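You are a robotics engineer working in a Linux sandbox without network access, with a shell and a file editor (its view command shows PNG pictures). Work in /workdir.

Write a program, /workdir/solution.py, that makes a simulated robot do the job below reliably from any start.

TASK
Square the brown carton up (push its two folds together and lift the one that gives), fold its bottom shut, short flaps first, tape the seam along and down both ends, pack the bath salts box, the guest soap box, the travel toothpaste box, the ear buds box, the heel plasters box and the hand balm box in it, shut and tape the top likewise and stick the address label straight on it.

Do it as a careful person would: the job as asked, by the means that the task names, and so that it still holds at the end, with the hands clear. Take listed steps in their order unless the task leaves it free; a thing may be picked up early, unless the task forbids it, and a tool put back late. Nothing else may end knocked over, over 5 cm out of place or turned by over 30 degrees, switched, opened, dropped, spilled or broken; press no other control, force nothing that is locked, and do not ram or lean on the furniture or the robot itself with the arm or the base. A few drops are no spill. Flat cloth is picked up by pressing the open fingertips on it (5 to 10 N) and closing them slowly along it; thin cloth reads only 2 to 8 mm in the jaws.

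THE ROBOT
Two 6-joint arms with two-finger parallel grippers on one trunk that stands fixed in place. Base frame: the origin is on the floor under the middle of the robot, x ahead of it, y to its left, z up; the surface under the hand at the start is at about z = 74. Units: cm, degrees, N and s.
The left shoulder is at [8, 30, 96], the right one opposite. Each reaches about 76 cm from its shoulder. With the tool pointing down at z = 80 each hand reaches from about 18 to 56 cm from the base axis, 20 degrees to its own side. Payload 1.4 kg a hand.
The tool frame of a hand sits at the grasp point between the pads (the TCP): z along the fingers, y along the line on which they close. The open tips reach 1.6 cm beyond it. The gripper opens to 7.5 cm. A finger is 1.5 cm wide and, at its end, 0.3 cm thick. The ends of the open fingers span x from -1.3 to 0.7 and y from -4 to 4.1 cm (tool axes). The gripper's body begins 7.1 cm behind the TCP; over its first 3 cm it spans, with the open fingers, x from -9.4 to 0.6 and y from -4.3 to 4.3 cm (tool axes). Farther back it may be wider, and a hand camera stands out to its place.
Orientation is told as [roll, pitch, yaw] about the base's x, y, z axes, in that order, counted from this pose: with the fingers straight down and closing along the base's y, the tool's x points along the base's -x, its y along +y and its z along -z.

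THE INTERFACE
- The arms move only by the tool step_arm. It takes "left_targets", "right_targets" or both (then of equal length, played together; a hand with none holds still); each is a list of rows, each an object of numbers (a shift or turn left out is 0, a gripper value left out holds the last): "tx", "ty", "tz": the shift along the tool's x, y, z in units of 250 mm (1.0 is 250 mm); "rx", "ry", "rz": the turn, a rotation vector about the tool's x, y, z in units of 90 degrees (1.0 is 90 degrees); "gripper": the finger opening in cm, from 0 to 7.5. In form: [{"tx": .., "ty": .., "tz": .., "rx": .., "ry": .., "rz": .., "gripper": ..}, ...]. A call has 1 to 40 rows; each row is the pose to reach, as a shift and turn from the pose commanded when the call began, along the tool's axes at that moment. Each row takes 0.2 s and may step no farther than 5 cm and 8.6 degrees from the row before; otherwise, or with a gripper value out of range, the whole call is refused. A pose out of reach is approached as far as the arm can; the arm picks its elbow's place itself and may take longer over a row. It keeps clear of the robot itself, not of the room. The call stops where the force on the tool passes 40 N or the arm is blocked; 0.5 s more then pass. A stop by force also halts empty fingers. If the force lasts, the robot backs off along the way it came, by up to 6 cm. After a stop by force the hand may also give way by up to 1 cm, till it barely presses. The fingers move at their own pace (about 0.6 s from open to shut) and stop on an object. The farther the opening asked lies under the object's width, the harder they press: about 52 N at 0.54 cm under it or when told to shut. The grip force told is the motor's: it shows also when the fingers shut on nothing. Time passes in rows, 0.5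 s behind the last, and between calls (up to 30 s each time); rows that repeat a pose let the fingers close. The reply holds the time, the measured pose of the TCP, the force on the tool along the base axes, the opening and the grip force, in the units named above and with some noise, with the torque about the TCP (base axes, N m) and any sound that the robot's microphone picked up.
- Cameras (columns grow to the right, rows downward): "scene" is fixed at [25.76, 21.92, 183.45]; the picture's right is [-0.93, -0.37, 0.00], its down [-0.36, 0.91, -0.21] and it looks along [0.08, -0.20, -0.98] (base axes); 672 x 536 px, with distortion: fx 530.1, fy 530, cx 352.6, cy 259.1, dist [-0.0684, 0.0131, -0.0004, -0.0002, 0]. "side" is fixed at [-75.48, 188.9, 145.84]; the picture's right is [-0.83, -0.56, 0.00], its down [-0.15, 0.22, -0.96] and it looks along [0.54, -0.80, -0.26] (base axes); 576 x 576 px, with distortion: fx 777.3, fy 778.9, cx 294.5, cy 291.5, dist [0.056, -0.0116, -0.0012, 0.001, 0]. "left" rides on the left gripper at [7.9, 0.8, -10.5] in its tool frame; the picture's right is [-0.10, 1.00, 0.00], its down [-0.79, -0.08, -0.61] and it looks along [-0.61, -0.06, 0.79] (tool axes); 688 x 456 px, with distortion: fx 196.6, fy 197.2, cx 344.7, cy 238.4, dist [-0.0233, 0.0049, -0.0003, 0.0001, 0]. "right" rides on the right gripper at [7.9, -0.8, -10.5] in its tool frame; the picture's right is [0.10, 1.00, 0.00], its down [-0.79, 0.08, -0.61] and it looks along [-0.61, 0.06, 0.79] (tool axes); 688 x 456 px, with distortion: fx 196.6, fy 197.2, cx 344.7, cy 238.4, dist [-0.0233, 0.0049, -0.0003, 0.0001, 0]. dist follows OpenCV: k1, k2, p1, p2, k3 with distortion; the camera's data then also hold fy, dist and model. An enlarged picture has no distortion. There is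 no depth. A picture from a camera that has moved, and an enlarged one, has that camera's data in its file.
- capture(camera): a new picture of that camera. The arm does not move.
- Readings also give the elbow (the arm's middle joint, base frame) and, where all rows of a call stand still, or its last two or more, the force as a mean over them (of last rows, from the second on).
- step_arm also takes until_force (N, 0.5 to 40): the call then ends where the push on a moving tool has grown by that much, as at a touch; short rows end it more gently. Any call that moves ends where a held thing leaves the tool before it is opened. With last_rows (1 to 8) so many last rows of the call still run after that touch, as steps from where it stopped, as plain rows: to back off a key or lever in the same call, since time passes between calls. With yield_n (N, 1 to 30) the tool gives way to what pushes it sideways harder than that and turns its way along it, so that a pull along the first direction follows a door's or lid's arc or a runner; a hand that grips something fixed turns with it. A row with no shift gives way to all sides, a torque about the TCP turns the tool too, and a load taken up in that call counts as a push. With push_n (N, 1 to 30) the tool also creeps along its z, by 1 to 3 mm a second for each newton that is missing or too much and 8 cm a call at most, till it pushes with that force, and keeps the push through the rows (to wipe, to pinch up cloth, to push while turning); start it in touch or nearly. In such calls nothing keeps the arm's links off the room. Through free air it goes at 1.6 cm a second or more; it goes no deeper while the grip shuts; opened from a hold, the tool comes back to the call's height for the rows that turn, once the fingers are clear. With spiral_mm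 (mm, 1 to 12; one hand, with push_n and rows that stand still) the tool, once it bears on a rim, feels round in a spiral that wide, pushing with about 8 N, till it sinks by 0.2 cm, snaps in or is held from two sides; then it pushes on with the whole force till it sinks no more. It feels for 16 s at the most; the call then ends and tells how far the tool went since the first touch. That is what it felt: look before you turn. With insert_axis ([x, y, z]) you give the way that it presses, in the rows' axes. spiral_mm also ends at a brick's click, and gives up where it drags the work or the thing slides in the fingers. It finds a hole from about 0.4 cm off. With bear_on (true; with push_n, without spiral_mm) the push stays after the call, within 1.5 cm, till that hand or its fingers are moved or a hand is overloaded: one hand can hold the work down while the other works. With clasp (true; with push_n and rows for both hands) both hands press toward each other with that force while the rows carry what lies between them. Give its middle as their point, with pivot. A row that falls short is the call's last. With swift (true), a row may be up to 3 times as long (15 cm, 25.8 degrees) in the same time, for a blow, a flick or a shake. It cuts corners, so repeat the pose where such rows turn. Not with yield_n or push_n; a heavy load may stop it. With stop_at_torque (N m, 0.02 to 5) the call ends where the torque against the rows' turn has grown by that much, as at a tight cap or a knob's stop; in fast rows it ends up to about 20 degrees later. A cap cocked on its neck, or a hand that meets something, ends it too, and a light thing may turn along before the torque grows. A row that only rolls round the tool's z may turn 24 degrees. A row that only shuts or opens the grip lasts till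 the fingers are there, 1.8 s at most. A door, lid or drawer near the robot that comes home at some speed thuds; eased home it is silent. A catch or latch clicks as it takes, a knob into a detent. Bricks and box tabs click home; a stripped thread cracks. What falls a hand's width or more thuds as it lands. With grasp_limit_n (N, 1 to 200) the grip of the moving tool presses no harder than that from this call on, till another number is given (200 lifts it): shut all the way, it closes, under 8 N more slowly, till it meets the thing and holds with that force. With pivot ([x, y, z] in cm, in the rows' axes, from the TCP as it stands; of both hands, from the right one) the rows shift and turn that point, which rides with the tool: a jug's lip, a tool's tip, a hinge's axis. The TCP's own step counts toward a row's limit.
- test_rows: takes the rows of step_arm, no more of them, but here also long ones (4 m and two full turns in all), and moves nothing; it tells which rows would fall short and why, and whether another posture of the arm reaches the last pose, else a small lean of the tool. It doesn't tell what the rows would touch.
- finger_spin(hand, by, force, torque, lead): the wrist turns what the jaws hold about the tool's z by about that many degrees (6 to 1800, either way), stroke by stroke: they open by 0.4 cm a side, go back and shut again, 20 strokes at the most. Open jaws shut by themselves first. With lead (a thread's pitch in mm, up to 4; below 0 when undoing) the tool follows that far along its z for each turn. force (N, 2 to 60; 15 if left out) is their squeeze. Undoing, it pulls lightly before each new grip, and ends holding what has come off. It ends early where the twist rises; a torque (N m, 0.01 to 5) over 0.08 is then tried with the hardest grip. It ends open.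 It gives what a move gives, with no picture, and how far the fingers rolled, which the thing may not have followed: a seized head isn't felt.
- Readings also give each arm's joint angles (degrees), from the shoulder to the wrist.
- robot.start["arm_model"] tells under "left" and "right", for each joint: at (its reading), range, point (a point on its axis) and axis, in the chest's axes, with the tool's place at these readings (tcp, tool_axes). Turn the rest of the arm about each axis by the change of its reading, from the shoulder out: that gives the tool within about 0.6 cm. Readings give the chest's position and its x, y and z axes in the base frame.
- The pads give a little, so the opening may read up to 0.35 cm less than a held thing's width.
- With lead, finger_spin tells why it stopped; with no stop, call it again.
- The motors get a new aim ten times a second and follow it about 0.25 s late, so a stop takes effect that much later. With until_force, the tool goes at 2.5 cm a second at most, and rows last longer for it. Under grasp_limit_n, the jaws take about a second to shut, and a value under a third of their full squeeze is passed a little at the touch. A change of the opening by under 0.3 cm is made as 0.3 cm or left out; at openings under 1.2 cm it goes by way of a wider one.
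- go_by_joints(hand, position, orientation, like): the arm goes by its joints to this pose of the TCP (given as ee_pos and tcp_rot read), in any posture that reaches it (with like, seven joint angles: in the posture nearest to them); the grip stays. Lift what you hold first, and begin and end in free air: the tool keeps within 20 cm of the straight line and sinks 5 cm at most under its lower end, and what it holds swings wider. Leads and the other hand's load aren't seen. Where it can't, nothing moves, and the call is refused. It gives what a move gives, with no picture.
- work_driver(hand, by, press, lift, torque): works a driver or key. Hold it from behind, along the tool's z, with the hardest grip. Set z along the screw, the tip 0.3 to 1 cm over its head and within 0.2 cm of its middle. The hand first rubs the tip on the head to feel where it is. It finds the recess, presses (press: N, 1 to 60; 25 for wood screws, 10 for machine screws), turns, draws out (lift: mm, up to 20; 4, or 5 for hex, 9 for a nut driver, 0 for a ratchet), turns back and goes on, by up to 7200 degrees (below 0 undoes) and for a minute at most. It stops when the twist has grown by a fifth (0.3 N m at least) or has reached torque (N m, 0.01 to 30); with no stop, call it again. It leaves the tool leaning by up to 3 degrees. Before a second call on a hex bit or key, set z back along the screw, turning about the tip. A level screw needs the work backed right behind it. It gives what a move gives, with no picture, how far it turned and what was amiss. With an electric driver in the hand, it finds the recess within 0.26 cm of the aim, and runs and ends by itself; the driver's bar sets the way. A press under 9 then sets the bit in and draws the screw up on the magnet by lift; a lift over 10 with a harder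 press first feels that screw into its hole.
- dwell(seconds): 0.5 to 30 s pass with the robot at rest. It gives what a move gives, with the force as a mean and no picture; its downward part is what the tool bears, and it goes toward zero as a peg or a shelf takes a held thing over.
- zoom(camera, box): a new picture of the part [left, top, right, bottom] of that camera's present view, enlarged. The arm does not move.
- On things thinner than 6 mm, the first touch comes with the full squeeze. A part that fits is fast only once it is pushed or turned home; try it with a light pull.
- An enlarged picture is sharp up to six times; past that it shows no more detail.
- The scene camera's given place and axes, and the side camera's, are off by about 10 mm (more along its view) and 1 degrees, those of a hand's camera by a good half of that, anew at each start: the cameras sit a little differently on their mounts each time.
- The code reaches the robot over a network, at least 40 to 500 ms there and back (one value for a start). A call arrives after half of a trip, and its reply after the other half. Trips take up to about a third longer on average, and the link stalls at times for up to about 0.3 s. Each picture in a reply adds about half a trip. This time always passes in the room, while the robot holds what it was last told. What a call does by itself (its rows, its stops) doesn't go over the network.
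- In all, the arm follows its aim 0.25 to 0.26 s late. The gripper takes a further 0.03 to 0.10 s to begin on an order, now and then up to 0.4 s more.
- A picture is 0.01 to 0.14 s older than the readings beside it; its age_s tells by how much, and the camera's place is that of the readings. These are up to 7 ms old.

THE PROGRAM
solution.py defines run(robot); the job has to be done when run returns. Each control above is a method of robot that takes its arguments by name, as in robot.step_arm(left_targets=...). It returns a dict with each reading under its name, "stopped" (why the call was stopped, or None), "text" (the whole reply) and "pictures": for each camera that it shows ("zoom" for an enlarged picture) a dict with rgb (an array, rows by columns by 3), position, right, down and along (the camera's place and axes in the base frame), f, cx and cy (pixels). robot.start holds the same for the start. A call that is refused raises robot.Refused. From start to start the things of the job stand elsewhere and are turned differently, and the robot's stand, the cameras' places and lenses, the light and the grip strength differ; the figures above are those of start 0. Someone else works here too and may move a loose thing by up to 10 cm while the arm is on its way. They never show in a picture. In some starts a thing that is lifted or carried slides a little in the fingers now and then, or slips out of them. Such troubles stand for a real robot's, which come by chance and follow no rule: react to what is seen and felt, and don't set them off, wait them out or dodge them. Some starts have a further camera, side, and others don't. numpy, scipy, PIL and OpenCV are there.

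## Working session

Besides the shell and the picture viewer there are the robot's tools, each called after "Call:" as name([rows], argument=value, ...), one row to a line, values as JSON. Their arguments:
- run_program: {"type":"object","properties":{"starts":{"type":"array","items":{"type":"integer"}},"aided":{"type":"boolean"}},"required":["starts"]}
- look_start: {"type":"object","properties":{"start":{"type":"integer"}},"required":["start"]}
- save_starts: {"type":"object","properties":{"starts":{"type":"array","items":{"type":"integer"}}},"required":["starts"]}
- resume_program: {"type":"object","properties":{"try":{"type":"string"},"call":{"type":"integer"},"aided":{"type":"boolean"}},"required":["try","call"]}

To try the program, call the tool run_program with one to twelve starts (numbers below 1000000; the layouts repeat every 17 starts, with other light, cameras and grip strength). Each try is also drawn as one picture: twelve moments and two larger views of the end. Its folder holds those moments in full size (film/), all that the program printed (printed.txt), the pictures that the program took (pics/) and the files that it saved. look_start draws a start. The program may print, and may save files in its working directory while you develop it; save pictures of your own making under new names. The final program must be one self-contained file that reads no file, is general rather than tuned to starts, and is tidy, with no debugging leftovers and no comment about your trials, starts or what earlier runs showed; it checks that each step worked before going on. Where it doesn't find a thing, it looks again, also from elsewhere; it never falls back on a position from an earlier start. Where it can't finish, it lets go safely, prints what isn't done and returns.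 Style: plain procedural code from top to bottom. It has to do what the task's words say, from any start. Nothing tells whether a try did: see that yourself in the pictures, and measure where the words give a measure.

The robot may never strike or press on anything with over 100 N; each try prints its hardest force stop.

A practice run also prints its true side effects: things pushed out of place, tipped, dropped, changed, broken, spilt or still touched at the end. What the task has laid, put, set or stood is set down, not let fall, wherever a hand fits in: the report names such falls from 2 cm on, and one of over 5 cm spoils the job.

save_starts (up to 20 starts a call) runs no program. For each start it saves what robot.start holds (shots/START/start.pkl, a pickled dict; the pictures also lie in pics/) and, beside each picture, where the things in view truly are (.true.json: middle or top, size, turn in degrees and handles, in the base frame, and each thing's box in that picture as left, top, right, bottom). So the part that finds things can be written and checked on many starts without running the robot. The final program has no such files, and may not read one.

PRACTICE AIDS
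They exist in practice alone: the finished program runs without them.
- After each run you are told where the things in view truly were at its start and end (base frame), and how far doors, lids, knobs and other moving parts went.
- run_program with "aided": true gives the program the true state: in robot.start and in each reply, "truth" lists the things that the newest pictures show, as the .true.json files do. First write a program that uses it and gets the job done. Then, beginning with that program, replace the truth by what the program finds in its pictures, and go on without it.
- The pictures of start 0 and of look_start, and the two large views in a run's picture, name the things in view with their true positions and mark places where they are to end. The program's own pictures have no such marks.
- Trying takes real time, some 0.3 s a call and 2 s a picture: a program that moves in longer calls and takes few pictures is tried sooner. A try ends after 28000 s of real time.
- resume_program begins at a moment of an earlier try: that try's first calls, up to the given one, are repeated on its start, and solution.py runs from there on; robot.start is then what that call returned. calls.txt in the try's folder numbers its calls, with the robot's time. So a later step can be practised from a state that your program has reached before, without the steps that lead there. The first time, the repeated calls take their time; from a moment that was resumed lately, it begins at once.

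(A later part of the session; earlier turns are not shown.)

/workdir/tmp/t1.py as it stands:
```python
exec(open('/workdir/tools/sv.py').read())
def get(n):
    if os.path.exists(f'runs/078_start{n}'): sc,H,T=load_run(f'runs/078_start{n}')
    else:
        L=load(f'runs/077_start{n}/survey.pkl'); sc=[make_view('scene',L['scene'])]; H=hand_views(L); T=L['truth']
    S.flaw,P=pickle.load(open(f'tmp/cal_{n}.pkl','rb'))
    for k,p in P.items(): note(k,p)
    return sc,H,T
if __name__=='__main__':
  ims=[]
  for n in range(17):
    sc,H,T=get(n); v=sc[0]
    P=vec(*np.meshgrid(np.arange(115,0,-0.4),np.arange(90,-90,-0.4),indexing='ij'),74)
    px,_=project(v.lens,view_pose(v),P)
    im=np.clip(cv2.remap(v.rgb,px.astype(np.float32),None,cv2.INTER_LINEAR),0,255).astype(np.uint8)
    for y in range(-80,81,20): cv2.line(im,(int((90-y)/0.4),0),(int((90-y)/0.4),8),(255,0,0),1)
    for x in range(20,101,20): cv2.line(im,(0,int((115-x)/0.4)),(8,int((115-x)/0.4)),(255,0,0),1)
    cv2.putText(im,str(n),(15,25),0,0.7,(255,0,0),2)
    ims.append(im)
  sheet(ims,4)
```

```bash
cd /workdir; ls runs/104_start0/film runs/104_start0/pics | head -70; sed -n 122,150p runs/104_start0/calls.txt | cut -c1-200; grep -n "slid\|folds" runs/099_start0/log.txt | head; grep -n "slid " runs/104_start*/log.txt runs/099_start*/log.txt | cut -c1-120
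```

```text
runs/104_start0/film:
00_0s.png
01_18s.png
02_73s.png
03_107s.png
04_141s.png
05_187s.png
06_236s.png
07_284s.png
08_341s.png
09_364s.png
10_459s.png
11_505s.png

runs/104_start0/pics:
000_left.json
000_left.png
000_right.json
000_right.png
000_scene.json
000_scene.png
000_side.json
000_side.png
006_scene.json
006_scene.png
011_left.json
011_left.png
017_left.json
017_left.png
022_left.json
022_left.png
026_left.json
026_left.png
029_left.json
029_left.png
034_left.json
034_left.png
038_left.json
038_left.png
043_left.json
043_left.png
050_right.json
050_right.png
056_right.json
056_right.png
061_right.json
061_right.png
065_right.json
065_right.png
068_right.json
068_right.png
073_right.json
073_right.png
077_right.json
077_right.png
082_right.json
082_right.png
085_zoom.json
085_zoom.png
089_zoom.json
089_zoom.png
090_zoom.json
090_zoom.png
104_zoom.json
104_zoom.png
105_zoom.json
105_zoom.png
106_scene.json
106_scene.png
107_zoom.json
122 286.3 s zoom
123 288.3 s step_arm
124 292.7 s step_arm
125 299.2 s step_arm
126 304.0 s step_arm
127 304.0 s zoom
128 304.2 s zoom
129 304.3 s zoom
130 307.0 s step_arm
131 312.2 s step_arm
132 313.4 s step_arm
133 314.5 s step_arm
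134 315.7 s step_arm
135 317.1 s step_arm
136 318.4 s step_arm
137 319.6 s step_arm
138 320.7 s step_arm
139 321.7 s step_arm
140 325.3 s dwell
141 329.9 s step_arm
142 334.8 s step_arm
143 341.0 s step_arm
144 344.6 s step_arm
145 344.6 s zoom
146 344.8 s zoom
147 345.0 s zoom
148 345.3 s capture
149 345.6 s zoom
150 345.7 s zoom
22:123 folds left 14.0 1.4
23:123 folds right 8.0 1.8
25:129 folds left 14.0 1.4
26:129 folds right 8.0 1.7
27:131 slid th=2.0  [46.8, 3.2, 74.2] -87.0 0
37:148 folds left 8.0 1.4
38:148 folds right 8.0 2.5
40:154 folds left 8.0 1.4
41:154 folds right 8.0 2.5
42:156 slid th=9.3  [46.8, 3.4, 74.2] -88.0 0
runs/104_start0/log.txt:27:131 slid th=2.0  [41.3, 6.9, 74.2] -74.0 0
runs/104_start1/log.txt:32:150 slid th=2.0  [48.1, 3.8, 74.2] -91.0 0
runs/104_start1/log.txt:47:177 slid th=2.0  [47.6, 3.6, 74.2] -92.0 0
runs/104_start1/log.txt:62:202 slid th=7.3  [47.5, 3.8, 74.2] -90.0 0
runs/104_start14/log.txt:109:377 slid th=2.0  [47.5, 3.9, 74.2] -91.0 0
runs/104_start14/log.txt:126:408 slid th=2.0  [47.4, 3.5, 74.2] -91.0 0
runs/104_start14/log.txt:141:433 slid th=12.9  [46.9, 3.8, 74.2] -90.0 0
runs/104_start14/log.txt:257:805 slid [-0.6  0.1  0.6] 19.0 -0.2
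runs/104_start8/log.txt:37:167 slid th=2.0  [47.6, -4.2, 74.2] -89.0 0
runs/104_start8/log.txt:52:192 slid th=11.1  [47.3, -3.6, 74.2] -90.0 0
runs/099_start0/log.txt:27:131 slid th=2.0  [46.8, 3.2, 74.2] -87.0 0
runs/099_start0/log.txt:42:156 slid th=9.3  [46.8, 3.4, 74.2] -88.0 0
runs/099_start12/log.txt:32:150 slid th=2.0  [48.2, 3.9, 75.5] -91.0 4
runs/099_start12/log.txt:52:196 slid th=2.0  [47.0, -0.7, 74.2] -91.0 0
runs/099_start12/log.txt:67:223 slid th=2.0  [47.3, -0.8, 74.2] -90.0 0
runs/099_start12/log.txt:82:248 slid th=7.2  [47.3, -0.9, 74.2] -90.0 0
runs/099_start3/log.txt:27:129 slid th=2.0  [45.2, 0.6, 74.2] -84.0 0
runs/099_start3/log.txt:42:154 slid th=12.3  [45.8, 1.1, 74.2] -86.0 0
runs/099_start8/log.txt:37:167 slid th=2.0  [47.7, -4.3, 74.2] -89.0 0
runs/099_start8/log.txt:52:192 slid th=10.7  [47.3, -3.6, 74.2] -90.0 0
```

View /workdir/runs/104_start0/film.png

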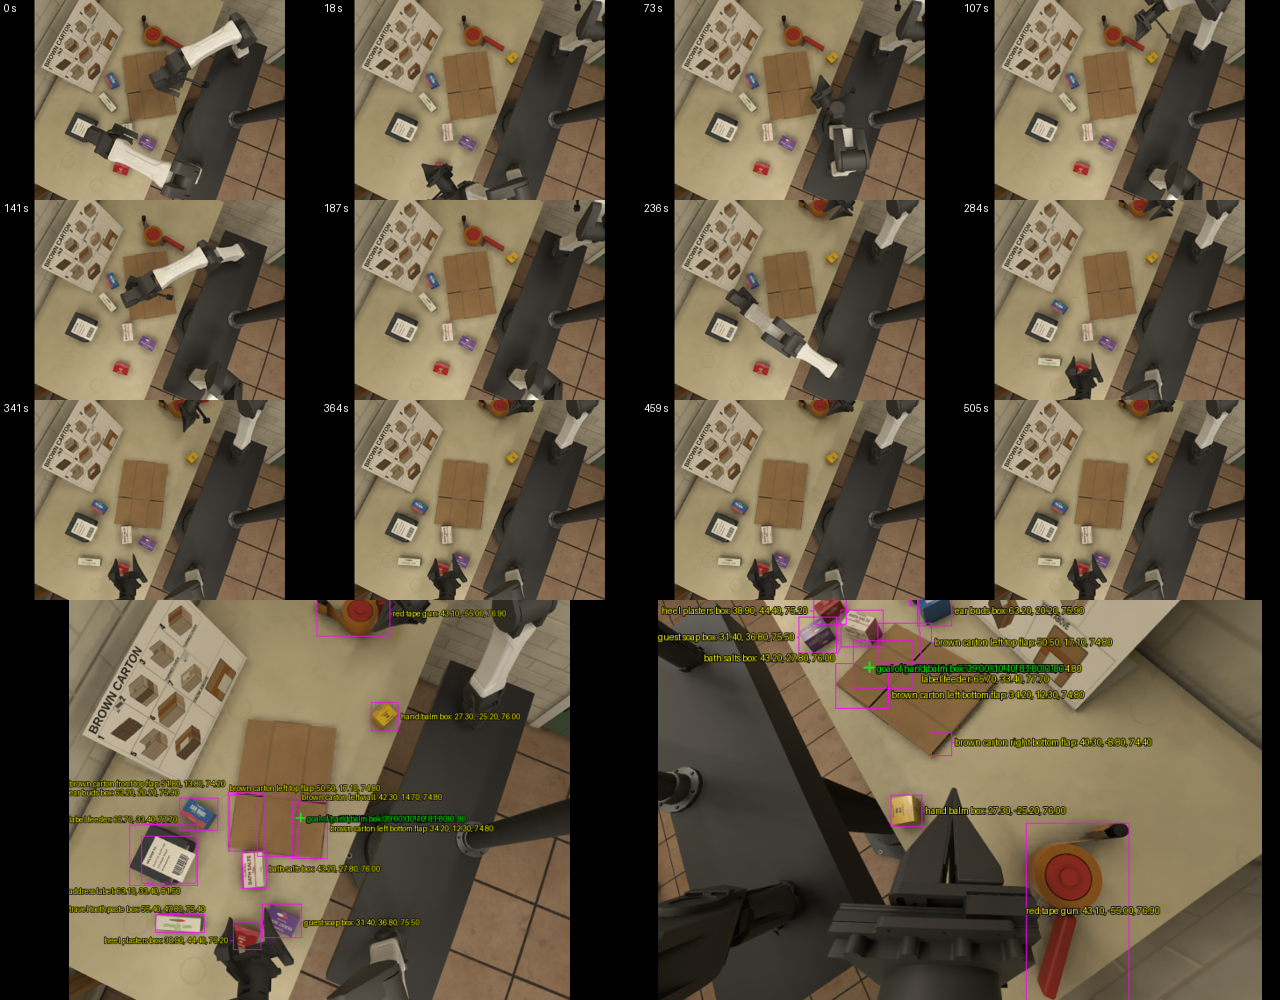

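```bash
cd /workdir; sed -n '9,75p' runs/104_start5/log.txt | cut -c1-230
```

```text
DONE lay the tape gun ready cpu 1 == checkpoint 02 at call 82 t=213.4
85 SEEN guest -0.1,0.1,-0 moved 0.1
86 shift guest soap box left [1.5 1.5 0.4] (hd 149 lean 6 q [56.  0. 15.]) (hd -164 lean 6 q [51.  1.  0.]) [40.  40.  75.5]
89 seen from left 78.7 [ 0.2 -0.1 -0.1] 0.0
91 gap 5.2 5.2 [ 0.   0.1 -0.1]
100 SEEN guest -0.1,0.1,-1 moved 0.2
103 SEEN hand  0.0,0.0,0 moved 0.1
104 shift hand balm box right [1.5 1.5 0.4] (hd -75 lean 6 q [ 43.   6. -99.]) (hd 172 lean 6 q [71.  0.  0.]) [ 48. -36.  76.]
108 seen from right 71.1 [ 0.2  1.7 -2.3] 3.1
114 SEEN hand  0.3,0.3,-1 moved 0.3
116 gap 4.7 4.8 [ 0.1 -0.   0.1]
125 SEEN hand  0.0,0.0,-1 moved 0.1
128 SEEN ear b 0.0,-0.2,-0 moved 0.2
129 shift ear buds box right [1.5 1.5 0.4] (hd 28 lean 30 q [ 31. -15. -27.]) (hd -6 lean 30 q [35. -0. -0.]) [ 64.  -36.   75.9]
133 seen from right 79.6 [ 0.3  0.4 -0.2] 0.4
135 gap 4.7 4.8 [ 0.1  0.1 -0. ]
143 SEEN ear b -0.0,0.0,-1 moved 0.8
146 SEEN trave -0.0,0.1,0 moved 0.1
146 drags [('l', 5.1), ('r', 3.3), ('l', -0.0), ('r', -99.0), ('l', 2.0), ('r', -99.0), ('l', -99.0), ('r', -99.0), ('l', 5.1), ('r', 5.1), ('l', 2.1), ('r', 2.1)]
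146 drag left 5.1 (hd -31 lean 48 q [ 4. 10. 96.]) (hd 9 lean 48 q [ 16. -28.  57.]) [66.4  2.1 75.4] 127.3
150 seen from left 76.7 [-0.1 -0.  -0.1] 0.1
156 TRACK true [50.  -4.2 74.6] hd -90 up [-0.   -1.   -0.01] th 2  | prior (0.2,0.3,0.0) hd -0.2 sh 0  | seen (-0.1,0.1,0.1) hd -0.1 sh 1  0.93
162 SEEN trave 0.9,0.2,-1 moved 1.9
162 drags [('l', 5.1), ('r', 5.1), ('l', 4.0), ('r', -99.0), ('l', 3.5), ('r', -99.0), ('l', 4.8), ('r', 2.8), ('l', 5.1), ('r', 5.1), ('l', 3.5), ('r', 3.5)]
162 drag left 5.1 (hd -40 lean 36 q [30. 13. 96.]) (hd -0 lean 36 q [ 27. -16.  54.]) [64.   2.4 75.4] 126.0
166 seen from left 38.2 [-0.9 -1.9 -1.8] 1.2
169 SEEN trave 0.3,0.1,-0 moved 0.5
175 TRACK true [48.5 -4.7 74.6] hd -80 up [-0. -1.  0.] th 2  | prior (1.4,0.6,0.1) hd -9.8 sh 1  | seen (-0.1,0.1,0.1) hd -0.1 sh 1  0.94
181 SEEN trave 0.7,0.3,1 moved 0.4
182 shift travel toothpaste box left [-0.1  1.5 -0.3] (hd -64 lean 48 q [26. 33. 33.]) (hd 32 lean 48 q [-24.   1.   1.]) [48.  56.  75.4]
186 seen from left 66.7 [-0.5 -1.1 -0.6] 0.7
188 gap 2.8 3.4 [0.1 0.1 0.3]
188 TROUBLE Trouble('the fingers missed the travel toothpaste box') @ clear_table:2594 > clear_away:2507 > shift_box:2399 > take_box:2315 > require:191  th=2.0  [47.1, 2.7, 74.2] -80.0 0
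Trouble: the fingers missed the travel toothpaste box
197 TRACK true [48.1 -4.8 74.6] hd -80 up [-0. -1. -0.] th 2  | prior (0.3,0.2,0.1) hd 0.2 sh 1  | seen (-0.1,0.1,0.1) hd -0.1 sh 1  0.94
204 SEEN bath  -0.1,0.3,1 moved 6.5
211 SEEN trave 0.6,0.3,1 moved 0.3
211 drags [('l', 5.1), ('r', 5.1), ('l', 4.3), ('r', 4.3), ('l', 5.1), ('r', 5.1), ('l', 5.1), ('r', 5.1), ('l', 5.1), ('r', 5.1), ('l', 4.8), ('r', 4.8)]
211 drag left 5.1 (hd -40 lean 36 q [13. 11. 93.]) (hd -0 lean 36 q [ 25. -19.  48.]) [60.6 -0.2 75.4] 154.5
215 seen from left 78.2 [-1.  -0.   0.8] 1.7
221 TRACK true [44.5 -7.6 74.6] hd -72 up [-0. -1. -0.] th 2  | prior (3.5,2.8,0.1) hd -8.9 sh 1  | seen (-0.1,0.0,0.1) hd -0.1 sh 1  0.92
224 SEEN trave 0.1,0.0,3 moved 1.0
225 shift travel toothpaste box left [1.4 1.5 0.4] (hd -34 lean 36 q [27.  5.  5.]) (hd -8 lean 36 q [-10.   2.   0.]) [48.  24.  75.4]
229 seen from left 69.4 [ 1.4 -0.9 -1. ] 3.9
231 gap 2.7 3.4 [-0.1  0.1  0. ]
231 TROUBLE Trouble('the fingers missed the travel toothpaste box') @ clear_table:2594 > clear_away:2507 > shift_box:2399 > take_box:2315 > require:191  th=2.0  [42.1, -0.5, 74.2] -72.0 0
Trouble: the fingers missed the travel toothpaste box
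240 TRACK true [44.5 -7.6 74.6] hd -72 up [-0. -1. -0.] th 2  | prior (-0.1,0.0,0.1) hd -0.1 sh 1  | seen (-0.1,0.1,0.1) hd -0.0 sh 1  0.94
248 SEEN trave 0.2,0.4,-1 moved 0.3
248 drags [('l', 5.1), ('r', 5.1), ('l', 4.8), ('r', 4.8), ('l', 5.1), ('r', 5.1), ('l', 5.1), ('r', 5.1), ('l', 5.1), ('r', 5.1), ('l', 5.1), ('r', 5.1)]
248 drag left 5.1 (hd -55 lean 24 q [ 47.  16. -52.]) (hd -15 lean 24 q [  32.   -5. -100.]) [58.7 -3.1 75.4] -178.8
251 seen from left 46.7 [ 1.1  0.2 -1.2] 1.2
257 SEEN trave 0.5,0.7,1 moved 0.4
262 TRACK true [41.9 -9.7 74.6] hd -76 up [-0. -1. -0.] th 2  | prior (2.5,2.1,0.1) hd 4.0 sh 1  | seen (-0.1,0.1,0.1) hd -0.2 sh 1  0.95
268 SEEN trave 0.2,0.0,1 moved 1.5
269 shift travel toothpaste box left [1.5 1.5 0.3] (hd -22 lean 42 q [ 20.  -7. -10.]) (hd -8 lean 42 q [-21.   2.   0.]) [48.  24.  75.4]
273 seen from left 61.2 [ 1. -0. -1.] 1.7
275 gap 2.7 3.4 [-0.  -0.1 -0. ]
275 TROUBLE Trouble('the fingers missed the travel toothpaste box') @ clear_table:2594 > clear_away:2507 > shift_box:2399 > take_box:2315 > require:191  th=2.0  [40.1, -2.4, 74.2] -76.0 0
Trouble: the fingers missed the travel toothpaste box
284 TRACK true [41.9 -9.7 74.6] hd -76 up [-0. -1. -0.] th 2  | prior (-0.1,0.1,0.1) hd -0.2 sh 1  | seen (-0.1,0.1,0.1) hd -0.1 sh 1  0.96
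289 SEEN hand  0.1,0.0,-0 moved 0.0
290 shift hand balm box right [1.5 1.5 0.1] (hd -7 lean 30 q [ 5. -0. -1.]) (hd -22 lean 30 q [36.  0. -0.]) [ 60. -52.  76.]
293 seen from right 77.8 [ 0.5 -0.  -0.2] 0.6
295 gap 4.7 4.8 [ 0.2 -0.1  0.2]
303 SEEN hand  -0.0,-0.1,-1 moved 0.9
309 SEEN trave 0.1,-0.2,-0 moved 0.1
```

```bash
cd /workdir; sed -n '9,100p' runs/104_start2/log.txt | grep -v "TRACK" | cut -c1-230 | head -50;  echo; sed -n '9,108p' runs/104_start14/log.txt | grep -v "TRACK" | cut -c1-230 | head -64
```

```text
DONE lay the tape gun ready cpu 1 == checkpoint 02 at call 82 t=220.1
85 SEEN hand  -0.2,-0.1,1 moved 0.2
86 shift hand balm box right [ 1.5  1.5 -0.1] (hd 72 lean 24 q [ 37. -25. -88.]) (hd -25 lean 24 q [ 1. -1.  1.]) [ 36. -44.  76.]
90 seen from right 77.8 [ 0.4  0.3 -0.2] 0.8
92 gap 4.7 4.8 [0.1 0.  0.2]
100 SEEN hand  1.0,-0.8,-1 moved 0.2
102 SEEN heel  0.1,-0.2,-0 moved 0.1
103 shift heel plasters box left [0.8 1.5 0.5] (hd 62 lean 6 q [66. -6. 94.]) (hd -167 lean 6 q [71. -0. -0.]) [48.  40.  75.2]
107 seen from left 81.8 [-0.1  0.1 -0.3] 0.5
109 gap 5.2 5.0 [ 0.2 -0.1  0.4]
117 SEEN heel  -0.1,0.1,0 moved 0.9
120 SEEN guest -0.1,-0.1,-0 moved 0.1
121 shift guest soap box left [1.5 1.5 0.3] (hd -65 lean 24 q [11. 15. 37.]) (hd -7 lean 24 q [19. -0. -0.]) [52.  24.  75.5]
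125 seen from left 78.7 [ 0.2 -0.3  0. ] 0.2
127 gap 5.2 5.2 [ 0.1 -0.1  0. ]
137 SEEN guest -0.0,0.0,1 moved 0.9
140 SEEN trave 0.0,-0.2,0 moved 0.1
140 drags [('l', 5.1), ('r', 5.1), ('l', 2.3), ('r', 2.3), ('l', 2.7), ('r', 3.5), ('l', 1.7), ('r', 1.7), ('l', 5.1), ('r', 5.1), ('l', 4.6), ('r', 4.6)]
140 drag left 5.1 (hd -31 lean 48 q [15.  7. 19.]) (hd 9 lean 48 q [ 18. -30. -18.]) [63.4 -1.2 75.4] 124.1
144 seen from left 46.9 [ 1.9 -1.5  1.4] 1.5
147 SEEN trave 0.0,-0.2,-0 moved 0.0
159 SEEN trave 0.3,-0.3,-0 moved 1.9
159 drags [('l', 5.1), ('r', 5.1), ('l', 5.1), ('r', 5.1), ('l', 3.5), ('r', 3.5), ('l', 4.3), ('r', 4.3), ('l', 5.1), ('r', 5.1), ('l', 5.1), ('r', 5.1)]
159 drag left 5.1 (hd -40 lean 36 q [26.  9. 92.]) (hd -0 lean 36 q [ 27. -20.  50.]) [61.  -0.6 75.4] 118.9
163 seen from left 67.3 [-0.2 -1.9 -2.9] 1.4
166 SEEN trave 0.3,-0.4,0 moved 0.1
175 SEEN trave 0.3,-0.0,-0 moved 0.6
176 shift travel toothpaste box left [ 0.7  1.4 -0.1] (hd -68 lean 36 q [38. 26. 41.]) (hd 2 lean 36 q [ 6. -0. -0.]) [64.  32.  75.4]
180 seen from left 65.3 [ 0.1 -1.8 -1.3] 0.1
182 gap 2.7 3.4 [-0.4  0.3 -0.9]
182 TROUBLE Trouble('the fingers missed the travel toothpaste box') @ clear_table:2594 > clear_away:2507 > shift_box:2399 > take_box:2315 > require:191  th=2.0  [47.1, -9.7, 74.2] -83.0 0
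Trouble: the fingers missed the travel toothpaste box
196 SEEN trave 0.4,-0.1,1 moved 0.3
196 drags [('l', 5.1), ('r', 5.1), ('l', 5.1), ('r', 5.1), ('l', 5.1), ('r', 5.1), ('l', 5.1), ('r', 5.1), ('l', 5.1), ('r', 5.1), ('l', 5.1), ('r', 5.1)]
196 drag left 5.1 (hd -55 lean 24 q [ 41.  12. 106.]) (hd -15 lean 24 q [40. -9. 58.]) [58.4 -2.9 75.4] 151.7
200 seen from left 72.9 [-0.8 -0.2  0.6] 1.6
212 SEEN trave 0.2,0.3,-0 moved 1.6
213 shift travel toothpaste box left [ 1.5  1.5 -0.2] (hd -40 lean 42 q [11.  7.  7.]) (hd 2 lean 42 q [ 4. -0. -0.]) [64.  32.  75.4]
217 seen from left 62.5 [ 0.3 -1.1 -0.9] 0.2
219 gap 2.7 3.4 [ 0.  -0.  -0.1]
219 TROUBLE Trouble('the fingers missed the travel toothpaste box') @ clear_table:2594 > clear_away:2507 > shift_box:2399 > take_box:2315 > require:191  th=2.0  [43.9, -13.1, 74.2] -74.0 0
Trouble: the fingers missed the travel toothpaste box
236 SEEN hand  -0.1,-0.2,-0 moved 1.2
237 shift hand balm box right [ 1.5  1.5 -0.4] (hd -25 lean 24 q [ 0. -1.  1.]) (hd -31 lean 24 q [42. -1.  1.]) [ 56. -60.  76.]
240 seen from right 77.8 [ 0.3 -0.1 -0.3] 0.0
242 gap 4.7 4.8 [ 0.1 -0.   0.1]
250 SEEN hand  -0.3,-0.2,-1 moved 0.8
256 SEEN trave 0.3,0.3,0 moved 0.1
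256 drags [('l', 5.1), ('r', 5.1), ('l', 4.6), ('r', 4.6), ('l', 5.1), ('r', 5.1), ('l', 5.1), ('r', 5.1), ('l', 5.1), ('r', 5.1), ('l', 5.1), ('r', 5.1)]
256 drag left 5.1 (hd -55 lean 24 q [ 31.  10. 102.]) (hd -15 lean 24 q [ 44. -11.  54.]) [56.7 -5.1 75.4] 179.2

DONE lay the tape gun ready cpu 1 == checkpoint 02 at call 82 t=214.9
85 SEEN guest -0.2,-0.2,0 moved 0.2
86 shift guest soap box left [1.5 1.5 0.3] (hd -84 lean 6 q [ 39.   5. -94.]) (hd 177 lean 6 q [49. -1.  2.]) [40.  28.  75.5]
89 seen from left 78.7 [ 0.3 -0.1 -0.2] 0.5
91 gap 5.2 5.2 [-0.   0.1  0.1]
100 SEEN guest -0.1,-0.1,0 moved 0.1
103 SEEN hand  -0.0,-0.3,-1 moved 0.1
104 shift hand balm box right [1.5 1.5 0.6] (hd -134 lean 18 q [ 57.   9. -28.]) (hd 82 lean 18 q [ 47. -17.  79.]) [ 48. -36.  76.]
108 seen from right 78.3 [ 0.1  0.1 -0.3] 1.5
110 gap 5.5 5.6 [-0.  0.  0.]
119 SEEN hand  -0.1,-0.2,-1 moved 0.4
122 SEEN trave 0.0,-0.1,0 moved 0.2
122 drags [('l', 5.1), ('r', 3.5), ('l', -2.0), ('r', -99.0), ('l', 3.5), ('r', -99.0), ('l', -99.0), ('r', -99.0), ('l', 4.8), ('r', 4.8), ('l', 2.1), ('r', 2.1)]
122 drag left 5.1 (hd -31 lean 48 q [13. 11. 42.]) (hd 9 lean 48 q [ 15. -27.   4.]) [67.6  4.8 75.4] 140.5
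126 seen from left 67.2 [ 0.4 -0.3 -0.2] 2.6
138 SEEN trave 0.1,-0.1,0 moved 4.0
138 drags [('l', 5.1), ('r', 3.5), ('l', -2.3), ('r', -99.0), ('l', 3.5), ('r', -99.0), ('l', -99.0), ('r', -99.0), ('l', 4.8), ('r', 4.8), ('l', 2.1), ('r', 2.1)]
138 drag left 5.1 (hd -31 lean 48 q [14. 11. 42.]) (hd 9 lean 48 q [ 15. -27.   4.]) [67.7  4.8 75.4] 140.1
142 seen from left 60.9 [ 0.5 -0.2 -0.2] 5.2
154 SEEN trave 0.1,-0.1,0 moved 3.9
155 shift travel toothpaste box left [-0.1  1.2 -0.2] (hd -47 lean 55 q [10. 26. 37.]) (hd 37 lean 54 q [-49.  -1.   3.]) [40.  56.  75.4]
159 seen from left 62.5 [ 0.3 -0.3 -0.2] 3.0
161 gap 3.6 3.4 [-0.7  0.2 -0.9]
169 SEEN trave -0.1,-0.1,-0 moved 0.6
172 SEEN ear b 0.0,-0.2,1 moved 0.1
172 drags [('l', 4.6), ('r', 4.6), ('l', 4.3), ('r', 5.1), ('l', 3.7), ('r', 3.7), ('l', -99.0), ('r', 4.6), ('l', -99.0), ('r', 5.1), ('l', -99.0), ('r', 3.7)]
172 drag right 5.1 (hd 31 lean 48 q [  2. -13.  37.]) (hd -9 lean 48 q [14. 21. 69.]) [ 70.9 -11.8  75.9] 57.6
175 seen from right 80.8 [ 0.3 -0.1 -0.1] 0.4
186 SEEN ear b 0.1,-0.3,1 moved 2.5
186 drags [('l', 4.6), ('r', 4.6), ('l', -99.0), ('r', 5.1), ('l', 3.7), ('r', 3.7), ('l', -99.0), ('r', 4.6), ('l', -99.0), ('r', 5.1), ('l', -99.0), ('r', 3.7)]
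186 drag right 5.1 (hd 31 lean 48 q [  3. -13.  37.]) (hd -9 lean 48 q [15. 21. 69.]) [ 71.1 -11.9  75.9] 57.6
189 seen from right 80.8 [ 0.2 -0.  -0.1] 0.2
200 SEEN ear b 0.1,-0.3,1 moved 2.5
201 shift ear buds box right [0.1 1.5 0.1] (hd 50 lean 38 q [ 31. -21. -68.]) (hd -6 lean 30 q [17.  0.  2.]) [ 60.  -36.   75.9]
205 seen from right 83.1 [ 0.1  0.2 -0.1] 0.4
207 gap 5.4 4.8 [-0.4 -0.  -0.3]
207 TROUBLE Trouble('the fingers missed the ear buds box') @ clear_table:2594 > clear_away:2507 > shift_box:2399 > take_box:2315 > require:191  th=2.0  [47.3, 5.4, 74.2] -97.0 0
Trouble: the fingers missed the ear buds box
221 SEEN ear b -0.1,-0.2,0 moved 0.4
221 drags [('l', 4.6), ('r', 4.6), ('l', 3.5), ('r', 5.1), ('l', 3.7), ('r', 3.7), ('l', -99.0), ('r', 3.8), ('l', -99.0), ('r', 5.1), ('l', -99.0), ('r', 3.7)]
221 drag right 5.1 (hd 31 lean 48 q [  3. -13.  37.]) (hd -9 lean 48 q [15. 21. 70.]) [ 71.  -11.6  75.9] 56.2
224 seen from right 80.8 [ 0.3 -0.2 -0.2] 0.2
235 SEEN ear b 0.1,-0.3,1 moved 2.5
235 drags [('l', 4.6), ('r', 4.6), ('l', -99.0), ('r', 5.1), ('l', 3.7), ('r', 3.7), ('l', -99.0), ('r', 3.9), ('l', -99.0), ('r', 5.1), ('l', -99.0), ('r', 3.7)]
235 drag right 5.1 (hd 31 lean 48 q [  3. -13.  37.]) (hd -9 lean 48 q [15. 21. 69.]) [ 71.2 -11.7  75.9] 56.7
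238 seen from right 80.8 [ 0.2 -0.1 -0.1] 0.3
249 SEEN ear b 0.1,-0.3,1 moved 2.4
250 shift ear buds box right [0.1 1.5 0.1] (hd 50 lean 38 q [ 32. -20. -67.]) (hd -6 lean 30 q [17.  0.  2.]) [ 60.  -36.   75.9]
254 seen from right 83.1 [ 0.2  0.3 -0.1] 1.2
256 gap 5.4 4.8 [-0.2 -0.  -0.2]
256 TROUBLE Trouble('the fingers missed the ear buds box') @ clear_table:2594 > clear_away:2507 > shift_box:2399 > take_box:2315 > require:191  th=2.0  [47.3, 5.4, 74.2] -97.0 0
Trouble: the fingers missed the ear buds box
270 SEEN ear b -0.0,-0.2,0 moved 0.3
270 drags [('l', 4.6), ('r', 4.6), ('l', -99.0), ('r', 5.1), ('l', 3.7), ('r', 3.7), ('l', -99.0), ('r', 3.7), ('l', -99.0), ('r', 5.1), ('l', -99.0), ('r', 3.7)]
270 drag right 5.1 (hd 31 lean 48 q [  4. -13.  37.]) (hd -9 lean 48 q [16. 21. 69.]) [ 71.2 -11.6  75.9] 54.2
273 seen from right 80.8 [ 0.3 -0.3 -0.1] 0.0
284 SEEN ear b -0.0,-0.3,1 moved 2.4
284 drags [('l', 4.6), ('r', 4.6), ('l', -99.0), ('r', 5.1), ('l', 3.7), ('r', 3.7), ('l', -99.0), ('r', 3.7), ('l', -99.0), ('r', 5.1), ('l', -99.0), ('r', 3.7)]
284 drag right 5.1 (hd 31 lean 48 q [  3. -13.  51.]) (hd -9 lean 48 q [13. 21. 84.]) [ 71.5 -11.7  75.9] 53.5
287 seen from right 80.8 [ 0.3 -0.1 -0.2] 0.4
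298 SEEN ear b 0.4,-0.3,10 moved 2.0
299 shift ear buds box right [-0.2  1.5  0.1] (hd 49 lean 42 q [ 23. -22. -61.]) (hd -6 lean 36 q [5. 0. 2.]) [ 60.  -36.   75.9]
303 seen from right 78.7 [-0.2  0.3 -0.2] 10.6
306 SEEN ear b 0.0,-0.2,1 moved 0.4
```

```bash
cd /workdir; cat src/plan.py; cat tmp/f1.py; grep -n "BOX_SIZES =" -A3 src/*.py
```

```text
# ---------------------------------------------------------------- planning

PARK = {hand: (vec(15, 58 * SIDE[hand], 100), aim(70 * SIDE[hand], 30)) for hand in HANDS}
WATCH = np.array([40.0, 10, 112, 70, 47, -87])
JOINT_SWEEP = np.array([1.0, 1.0, 0.8, 0.45, 0.35, 0.25])


def orientations():
    """Tool axes spread evenly over all that do not point upward."""
    rings = [(heading, lean) for lean in range(0, 85, 12)
             for heading in np.linspace(0, 360, 1 + int(30 * cos_sin(lean)[1]), endpoint=False)]
    return np.array([aim(heading, lean, heading + np.arange(0, 360, 15.0)) for heading, lean in rings]).reshape(-1, 3, 3)


ORIENTATIONS = orientations()


def room(*without):
    """The blocks of everything that stands about, but for the things named."""
    return [TABLE_TOP, STAND, MAST] + [one for name, blocks in S.blocks.items() if name not in without for one in blocks]


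def riding(hand, opening=None):
    """The balls of a hand and of what it carries, in its own frame."""
    return np.vstack([hand_balls(gap(hand) if opening is None else opening), S.carried.get(hand, np.zeros((0, 4)))])


def arm_now(hand):
    return body_balls(hand, where(hand), riding(hand))


def margin(hand, pose, local, blocks, neighbour=None):
    """How much room poses leave: to the joints' ends (a cm for six degrees), to blocks and to other balls."""
    result = np.array(slack(hand, pose) / 6)
    fine = result > 0
    if fine.any():
        balls = body_balls(hand, [np.broadcast_to(pose[0], fine.shape + (3,))[fine],
                                  np.broadcast_to(pose[1], fine.shape + (3, 3))[fine]], local)
        free = clearance(balls, blocks)
        if neighbour is not None:
            free = np.minimum(free, apart(balls, neighbour) - 1.0)
        result[fine] = np.minimum(result[fine], free)
    return np.where(fine, result, result - 5)


def smoothest(hand, stages):
    """From options (poses and their margins) for each stage of a move, the series that has room and turns least."""
    cost, last, trail = None, None, []
    for poses, margins in stages:
        own = np.maximum(2.0 - margins, 0) ** 2 + 20 * np.maximum(0.3 - margins, 0)
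        kept = np.argsort(own)[:1500]
        q = joints_at(hand, pick(poses, kept))[:, 3:] / 30
        before = None
        if last is None:
            cost = own[kept]
        else:
            way = (q * q).sum(1)[:, None] + (last * last).sum(1) - 2 * q @ last.T
            total = cost + way + way ** 2
            before = total.argmin(1)
            cost = total.min(1) + own[kept]
        trail.append((kept, before))
        last = q
    k, chosen = cost.argmin(), []
    for kept, before in reversed(trail):
        chosen.insert(0, kept[k])
        k = None if before is None else before[k]
    return [pick(poses, k) for (poses, _), k in zip(stages, chosen)], min(m[k] for (_, m), k in zip(stages, chosen))


def route(a, b, clear):
    """Joint angles that lead from a to b through free air: two trees of ways grow till they meet."""
    def span(p, q):
        return abs((q - p) * JOINT_SWEEP).sum(-1)

    def steps(p, q, size=2.5):
        return np.linspace(p, q, 2 + int(span(p, q) / size))[1:]

    def grow(tree, q):
        way = tree[np.argmin(span(np.array([way[-1] for way in tree]), q))]
        line = steps(way[-1], q)
        free = np.argmin(np.r_[clear(line), False])
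        if free:
            tree.append(way + [line[-1 if free == len(line) else free * 2 // 3]])
        return free == len(line)

    def shortened(way):
        points, corners = [q for pair in zip(way, way[1:]) for q in steps(*pair, 12.0)], way[:1]
        while points:
            k = next((k for k in range(len(points) - 1, 0, -1) if clear(steps(corners[-1], points[k])).all()), 0)
            corners, points = corners + [points[k]], points[k + 1:]
        return corners

    rng, trees = np.random.default_rng(0), [[[a]], [[b]]]
    for k in range(500):
        own, opposite = trees[k % 2], trees[1 - k % 2]
        if grow(own, opposite[-1][-1]):
            return shortened(shortened(trees[1][-1] + trees[0][-1][-2::-1])[::-1])[1:]
        samples = own[rng.integers(len(own))][-1] + rng.normal(0, rng.choice((4, 10, 22)), (12, 6)) / np.sqrt(JOINT_SWEEP)
        samples = np.clip(samples, JOINT_LOW + 4, JOINT_HIGH - 4)
        for q in samples[clear(samples)][:2]:
            grow(own, q)
    return []


def go(hand, pose, without=()):
    """Go to a pose by the joints, keeping clear of the room and of the other arm."""
    require(slack(hand, pose) > -2, "a place is out of reach")
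    blocks, local = room(*without), riding(hand)
    neighbour = arm_now(other(hand))
    ends = np.array([joints_at(hand, aimed(hand)), joints_at(hand, pose)])

    def distance(q):
        poses = pose_at(hand, q)
        balls = body_balls(hand, poses, local)
        return np.where(slack(hand, poses) > -3, np.minimum(clearance(balls, blocks), apart(balls, neighbour) - 1.0), -99)

    def clear(q):
        near_ends = at_ends + 0.15 * abs((q[:, None] - ends) * JOINT_SWEEP).sum(-1)
        return distance(q) >= np.minimum(wanted, near_ends.min(1))

    at_ends = distance(ends) - 0.3
    for wanted in (2.0, 1.3, 0.7, 0.1):
        corners = [ends[0]] + route(*ends, clear)
        if corners[1:]:
            break
    require(corners[1:], "the arm finds no free way")
    path = [pose_at(hand, q) for a, b in zip(corners, corners[1:]) for q in np.linspace(a, b, 2 + int(abs(b - a).max() / 4))[1:]]
    move(**{hand: path[:-1] + [pose]}, step=4.0, swing=7.5)
    if hand in S.unsure:
        reset_aim(hand)


def park(*hands):
    for hand in hands:
        go(hand, PARK[hand])


def posture(hand, q):
    """A hand's pose at joint angles that are told for the left arm."""
    return forward(hand, q * np.where(np.isin(range(6), (0, 4, 5)), SIDE[hand], 1))


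def stand_by(*hands):
    """Wait beside the work, with the hand's camera on it."""
    for hand in hands:
        go(hand, posture(hand, WATCH))


def lift(by, *hands, step=2.0):
    move(**{hand: [shifted(aimed(hand)[:2], by)] for hand in hands}, step=step)


def backed_off(pose, by=4.5):
    return pose[0] - by * pose[1][..., 2], pose[1]


def way_out(hand, pose, local, blocks, way, far_enough):
    """Poses that take a hand out of a tight place, each where it has most room."""
    rng, path = np.random.default_rng(0), [pose[:2]]
    shifts, spins = np.cross(rng.normal(0, 0.45, (300, 3)), way), rng.normal(0, 0.055, (300, 3))
    while not far_enough(path[-1]) and len(path) < 30:
        options = path[-1][0] + 1.2 * way + shifts, from_rotvec(spins) @ path[-1][1]
        margins = margin(hand, options, local, blocks, arm_now(other(hand)))
        path.append(pick(options, np.argmax(np.minimum(margins, 2.5) - 0.1 * norm(shifts) - norm(spins))))
    return path


def draw_back(hand):
    """Take a hand away from whatever it may touch."""
    start, local, blocks = where(hand), riding(hand), room()

    def free(pose):
        return norm(pose[0] - start[0]) > 3 and clearance(moved(local, pose), blocks) > 2.5

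    paths = [way_out(hand, start, local, blocks, unit(up * Z - start[1][:, 2]), free)[:14] for up in (0.1, 1.0, 10.0)]
    best = max(paths, key=lambda path: sum(min(margin(hand, pose, local, blocks), 2.0) - 2.2 for pose in path))
    move(**{hand: list(itertools.takewhile(lambda pose: slack(hand, pose) > -3, best))}, step=1.2)


def first_good(options, judge, enough=1.5):
    """The first option whose margin is enough, or else the one with the best."""
    judged = []
    for option in options:
        judged.append((judge(option), option))
        if judged[-1][0] >= enough:
            break
    dbg('first_good', len(judged), max(one[0] for one in judged))
    return max(judged, key=lambda one: one[0])[1]
exec(open('/workdir/tools/dry.py').read().rsplit("if __name__",1)[0])
_shift=shift_box
def shift_box(name,targets):
    p=S.pose[name]
    _, hand, grip, taking, setting, target, *info = plan_shift(name, targets)
    q=joints_at(hand,taking)
    if info[0]<0.9:
        g=box_grips(name)
        print('SHIFT',name[:6],p[0][:2].round(0),int(heading_of(p[1][:,0])),hand,np.round(info,1),'q3',int(q[2]),desc(hand,taking))
    _shift(name,targets)
for n in sys.argv[1].split(','):
    print('=== layout',n); dry(int(n),3)
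src/find.py:10:BOX_SIZES = {"heel plasters box": (7.5, 5.0, 2.4), "travel toothpaste box": (11.5, 3.4, 2.8), "guest soap box": (8.2, 5.2, 3.0),
src/find.py-11-             "bath salts box": (8.8, 5.2, 4.0), "hand balm box": (5.6, 4.8, 4.0), "ear buds box": (7.8, 4.8, 3.8)}
src/find.py-12-BOX_COLOURS = ("red pink", "white green", "purple", "white pink", "yellow", "blue pink")
src/find.py-13-LABEL = block((0, 0, 0), (3.8, 5.7, 0.02))
```

```bash
cd /workdir; cat tools/dry.py; sed -n 200,320p src/dev.py
```

```text
"""dry run of the whole chain with a kinematic fake robot: dry.py layout [until]"""
src=open('/workdir/tmp/t1.py').read().split("if __name__")[0]; exec(src)
print=say
class Dry:
    class Refused(Exception): pass
    def __init__(s,start): s.start=start; s.n=0; s.truth={}; s.rows=0
    def reply(s): s.n+=1; return dict(S.now,stopped=None,text='')
    def step_arm(s,**k):
        S.now=dict(S.now)
        for h in HANDS:
            rows=k.get(h+'_targets')
            if not rows: continue
            g=rows[0].get('gripper',gap(h)); r=rows[-1]
            set_now(h,compose(S.sent[h],(vec(r['tx'],r['ty'],r['tz'])*25,from_rotvec(vec(r['rx'],r['ry'],r['rz'])*math.pi/2))),g or 0.25)
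        s.rows+=len(k.get('left_targets') or k['right_targets'])+3.5
        return s.reply()
    def dwell(s,seconds): s.rows+=5*seconds; return s.reply()
def dry(n,until=None,start=1):
    global shoot,relocate,track,look_in_hand,require,fl,gt,contents,checkpoint
    sc,H,T=get(n); S.robot=Dry(S.robot.start)
    for h in HANDS: set_now(h,PARK[h]); S.sent[h]=read_pose(h)
    S.near_edge,S.home=min(corners_of(name)[:,0].min() for name in THINGS),S.pose['gun']
    if start>1: S.__dict__.update(pickle.load(open(f'tmp/dry/{n}_{start}.pkl','rb')))
    shoot=lambda *a: sc; relocate=lambda name:(np.zeros(3),np.eye(3)); track=lambda *f,**k:1; look_in_hand=lambda h:None
    global seen_from,record,keep,seam_is_taped,tape_share,keep_watch,check_label
    seen_from=lambda h,n:(np.zeros(3),np.eye(3)); fl=gt=contents=record=keep=keep_watch=check_label=lambda *a:None; seam_is_taped=tape_share=lambda *a:1; S.packed=set(); S.awkward=set()
    def require(c,w):
        if w=='the carton stays flat': return
        if not c and "missed" not in w and "slipped" not in w: raise Trouble(w)
    global move
    def move(left=None,right=None,_move=move,**k):
        for h,path in (('left',left),('right',right)):
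            sl=[int(slack(h,p)) for p in path or []]
            if path and sys._getframe(1).f_code.co_name!='go':
                b=min(joints_at(h,p)[2] for p in path)
                if b<44 and 'BEND' in os.environ: print('   bend',h,int(b),sys._getframe(1).f_code.co_name,sys._getframe(2).f_code.co_name)
            if min(sl,default=9)<0: print('   SLACK',h,sl,sys._getframe(1).f_code.co_name,sys._getframe(1).f_lineno)
        return _move(left,right,**k)
    for what,step,*args in STEPS[start:until]:
        pickle.dump({k:v for k,v in S.__dict__.items() if k!='robot'},open(f'tmp/dry/{n}_{[x[0] for x in STEPS].index(what)}.pkl','wb'))
        t=time.process_time(); r=S.robot.rows
        try: step(*args)
        except Exception as e: print('FAILED',what,repr(e)); say(*[f.name+': '+f.line[:110] for f in traceback.extract_tb(e.__traceback__)[1:-1]],sep='\n'); return
        print(f'DONE {what} cpu {time.process_time()-t:.0f} sim {(S.robot.rows-r)/5:.0f}')
if __name__=='__main__':
    for n in sys.argv[1].split(','):
        print('=== layout',n); dry(int(n),*map(int,sys.argv[2:]))

def carton_error(true, pose=None, shear=None, flaps=None):
    if not true: return 'no truth'
    (O, R), th, fa = true
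    pose = pose or S.pose['carton']; shear = shear or S.shear; flaps = S.flaps if flaps is None else flaps
    e = pose[0] - O
    return (f"({e[0]:.1f},{e[1]:.1f},{e[2]:.1f}) hd {wrap(heading_of(pose[1][:, 0]) - heading_of(R[:, 0])):.1f} sh {shear - th:.0f} " +
            " ".join(k[0][0] + k[1][0] + f"{flaps.get(k, 0) - a:+.0f}" for k, a in sorted(fa.items()) if abs(flaps.get(k, 0) - a) > 3))


def state_copy():
    import copy
    d = {k: v for k, v in S.__dict__.items() if k not in ("robot", "now", "wide")}
    return copy.deepcopy(d)


def dump(name, **more):
    pickle.dump(dict(rec=REC[:], truth=dict(S.robot.union), **more), open(f'rec_{S.robot.n:04d}_{name}.pkl', 'wb')); REC.clear()


_track, _relocate, _look_in_hand = track, relocate, look_in_hand


def track(*flaps, **k):
    if not hasattr(S.robot, 'union'): return _track(*flaps, **k)
    S.robot.union = {}; REC.clear(); prior = state_copy(); result = None
    try:
        result = _track(*flaps, **k)
    except Trouble:
        if 'carton' not in CHEAT: raise
    finally:
        true = carton_truth(S.robot.union)
        dump('track', prior=prior, flaps=flaps)
    if true:
        (O, R), th, fa = true
        print(f"{S.robot.n} TRACK true {O.round(1)} hd {heading_of(R[:, 0]):.0f} up {R[2].round(2)} th {th:.0f} {flap_text(S.robot.union)} | prior {carton_error(true, prior['pose'].get('carton'), prior['shear'], prior['flaps'])} | seen {carton_error(true)} {result and np.round(result, 2)}")
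        if 'carton' in CHEAT:
            S.flaps.update(fa); note_carton((O, R), th)
    else:
        print(S.robot.n, 'TRACK no truth', result, fl())
    return result


def relocate(name):
    if name == 'carton' or not hasattr(S.robot, 'union'): return _relocate(name)
    S.robot.union = {}; REC.clear(); prior = state_copy()
    result = _relocate(name)
    print(S.robot.n, 'SEEN', errors(S.robot.union, [name]), 'moved', norm(S.pose[name][0] - prior['pose'].get(name, S.pose[name])[0]).round(1))
    dump('relocate', prior=prior, thing=name)
    return result


def look_in_hand(hand):
    S.robot.union = {}; REC.clear(); prior = state_copy(); name = S.held[hand]
    _look_in_hand(hand)
    t = {NAMES.get(k, k): t for k, t in S.robot.union.items()}.get(name)
    at = lambda grip: compose(where(hand), invert(grip))
    if t: print(S.robot.n, 'INHAND', name, 'prior', (at(prior['grip'][hand])[0] - t['centre']).round(1), 'seen', (at(S.grip[hand])[0] - t['centre']).round(1), 'turned', angle_between(prior['grip'][hand][1], S.grip[hand][1]).round(1))
    dump('hand', prior=prior, hand=hand)


def gt(tag=''):
    """roller place in seam coordinates, by the readings"""
    t = seam_direction(); o = roller_spot(0, 0); B = np.array([t, np.cross(Z, t), Z])
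    G = compose(where('right'), invert(S.grip['right']))
    beta = np.degrees(np.arctan2(-G[1][:, 0] @ t, -G[1][2, 0]))
    c = S.robot.truth.get('brown carton', {})
    return f"{tag} roller {(B @ (point_of(G, ROLLER) - o)).round(1)} b={beta:.0f} C {c.get('centre')} {c.get('yaw')}"


def contents(only=None):
    D = invert(deck()); out = []
    for n in [only] if only else BOX_SIZES:
        t = (S.robot.truth if only else S.robot.union).get(n)
        if t and norm(point_of(D, np.array(t['centre']))) < 14: out.append(f"{n[:5]} {(point_of(D, np.array(t['centre'])) - point_of(D, slot_pose(n)[0])).round(1)} {wrap(t['yaw'] - heading_of(slot_pose(n)[1][:, 0]), 180):.0f} {t.get('tilt')}")
    return 'in: ' + ' | '.join(out)


def trouble_text(e):
    return 'TROUBLE ' + repr(e) + ' @ ' + ' > '.join(f'{f.name}:{f.lineno}' for f in traceback.extract_tb(e.__traceback__)[1:]) + ' ' + fl()


def keep(name, views):
    for v in views: Image.fromarray(np.clip(v.rgb - 8, 0, 255).astype(np.uint8)).save(f's_{S.robot.n:04d}_{name}.png')


def record(tag, name):
    S.robot.union = {}; REC.clear(); views_of(name); dump(tag, prior=state_copy(), thing=name)


def run_steps(until=None):
    """dev: the steps one after the other, with a checkpoint after each"""
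    if 'step' not in S.__dict__:
        begin_seeing(); S.step = 0
    while S.step < (until or len(STEPS)):
        what, step, *args = STEPS[S.step]
        t = time.process_time()
        if not attempt(step, *args):
            say('GAVE UP', what); return
        if S.step == 0: print(errors()); REC.clear()
        S.step += 1
        print(f'DONE {what} cpu {time.process_time() - t:.0f}', end=' '); checkpoint(f'{S.step:02d}')
    snap('9999', S.pose['carton'][0], 34, ('scene',))
    say('ALL DONE')


say = print


def print(*a, **k):
    with open('log.txt', 'a') as f: say(*a, **k, file=f) if 'file' not in k else say(*a, **k)
    if a and str(a[0]).startswith('Trouble'): say(S.robot.n, STEPS[S.step][0], *a)


def inspect_ends(tag=''):
    c, t = S.pose['carton'][0], seam_direction()
    snap(tag + '0', c, 34, ('scene',))
    for hand, sign in (('right', -1), ('left', 1)):
        wall = c + sign * LONG * t
        pose = viewpoint(hand, wall + vec(*grid((0,), (0,), (-4, 4))), sign * t)
        go(hand, pose); close_up(tag + hand, hand, wall, 18); stand_by(hand)
```

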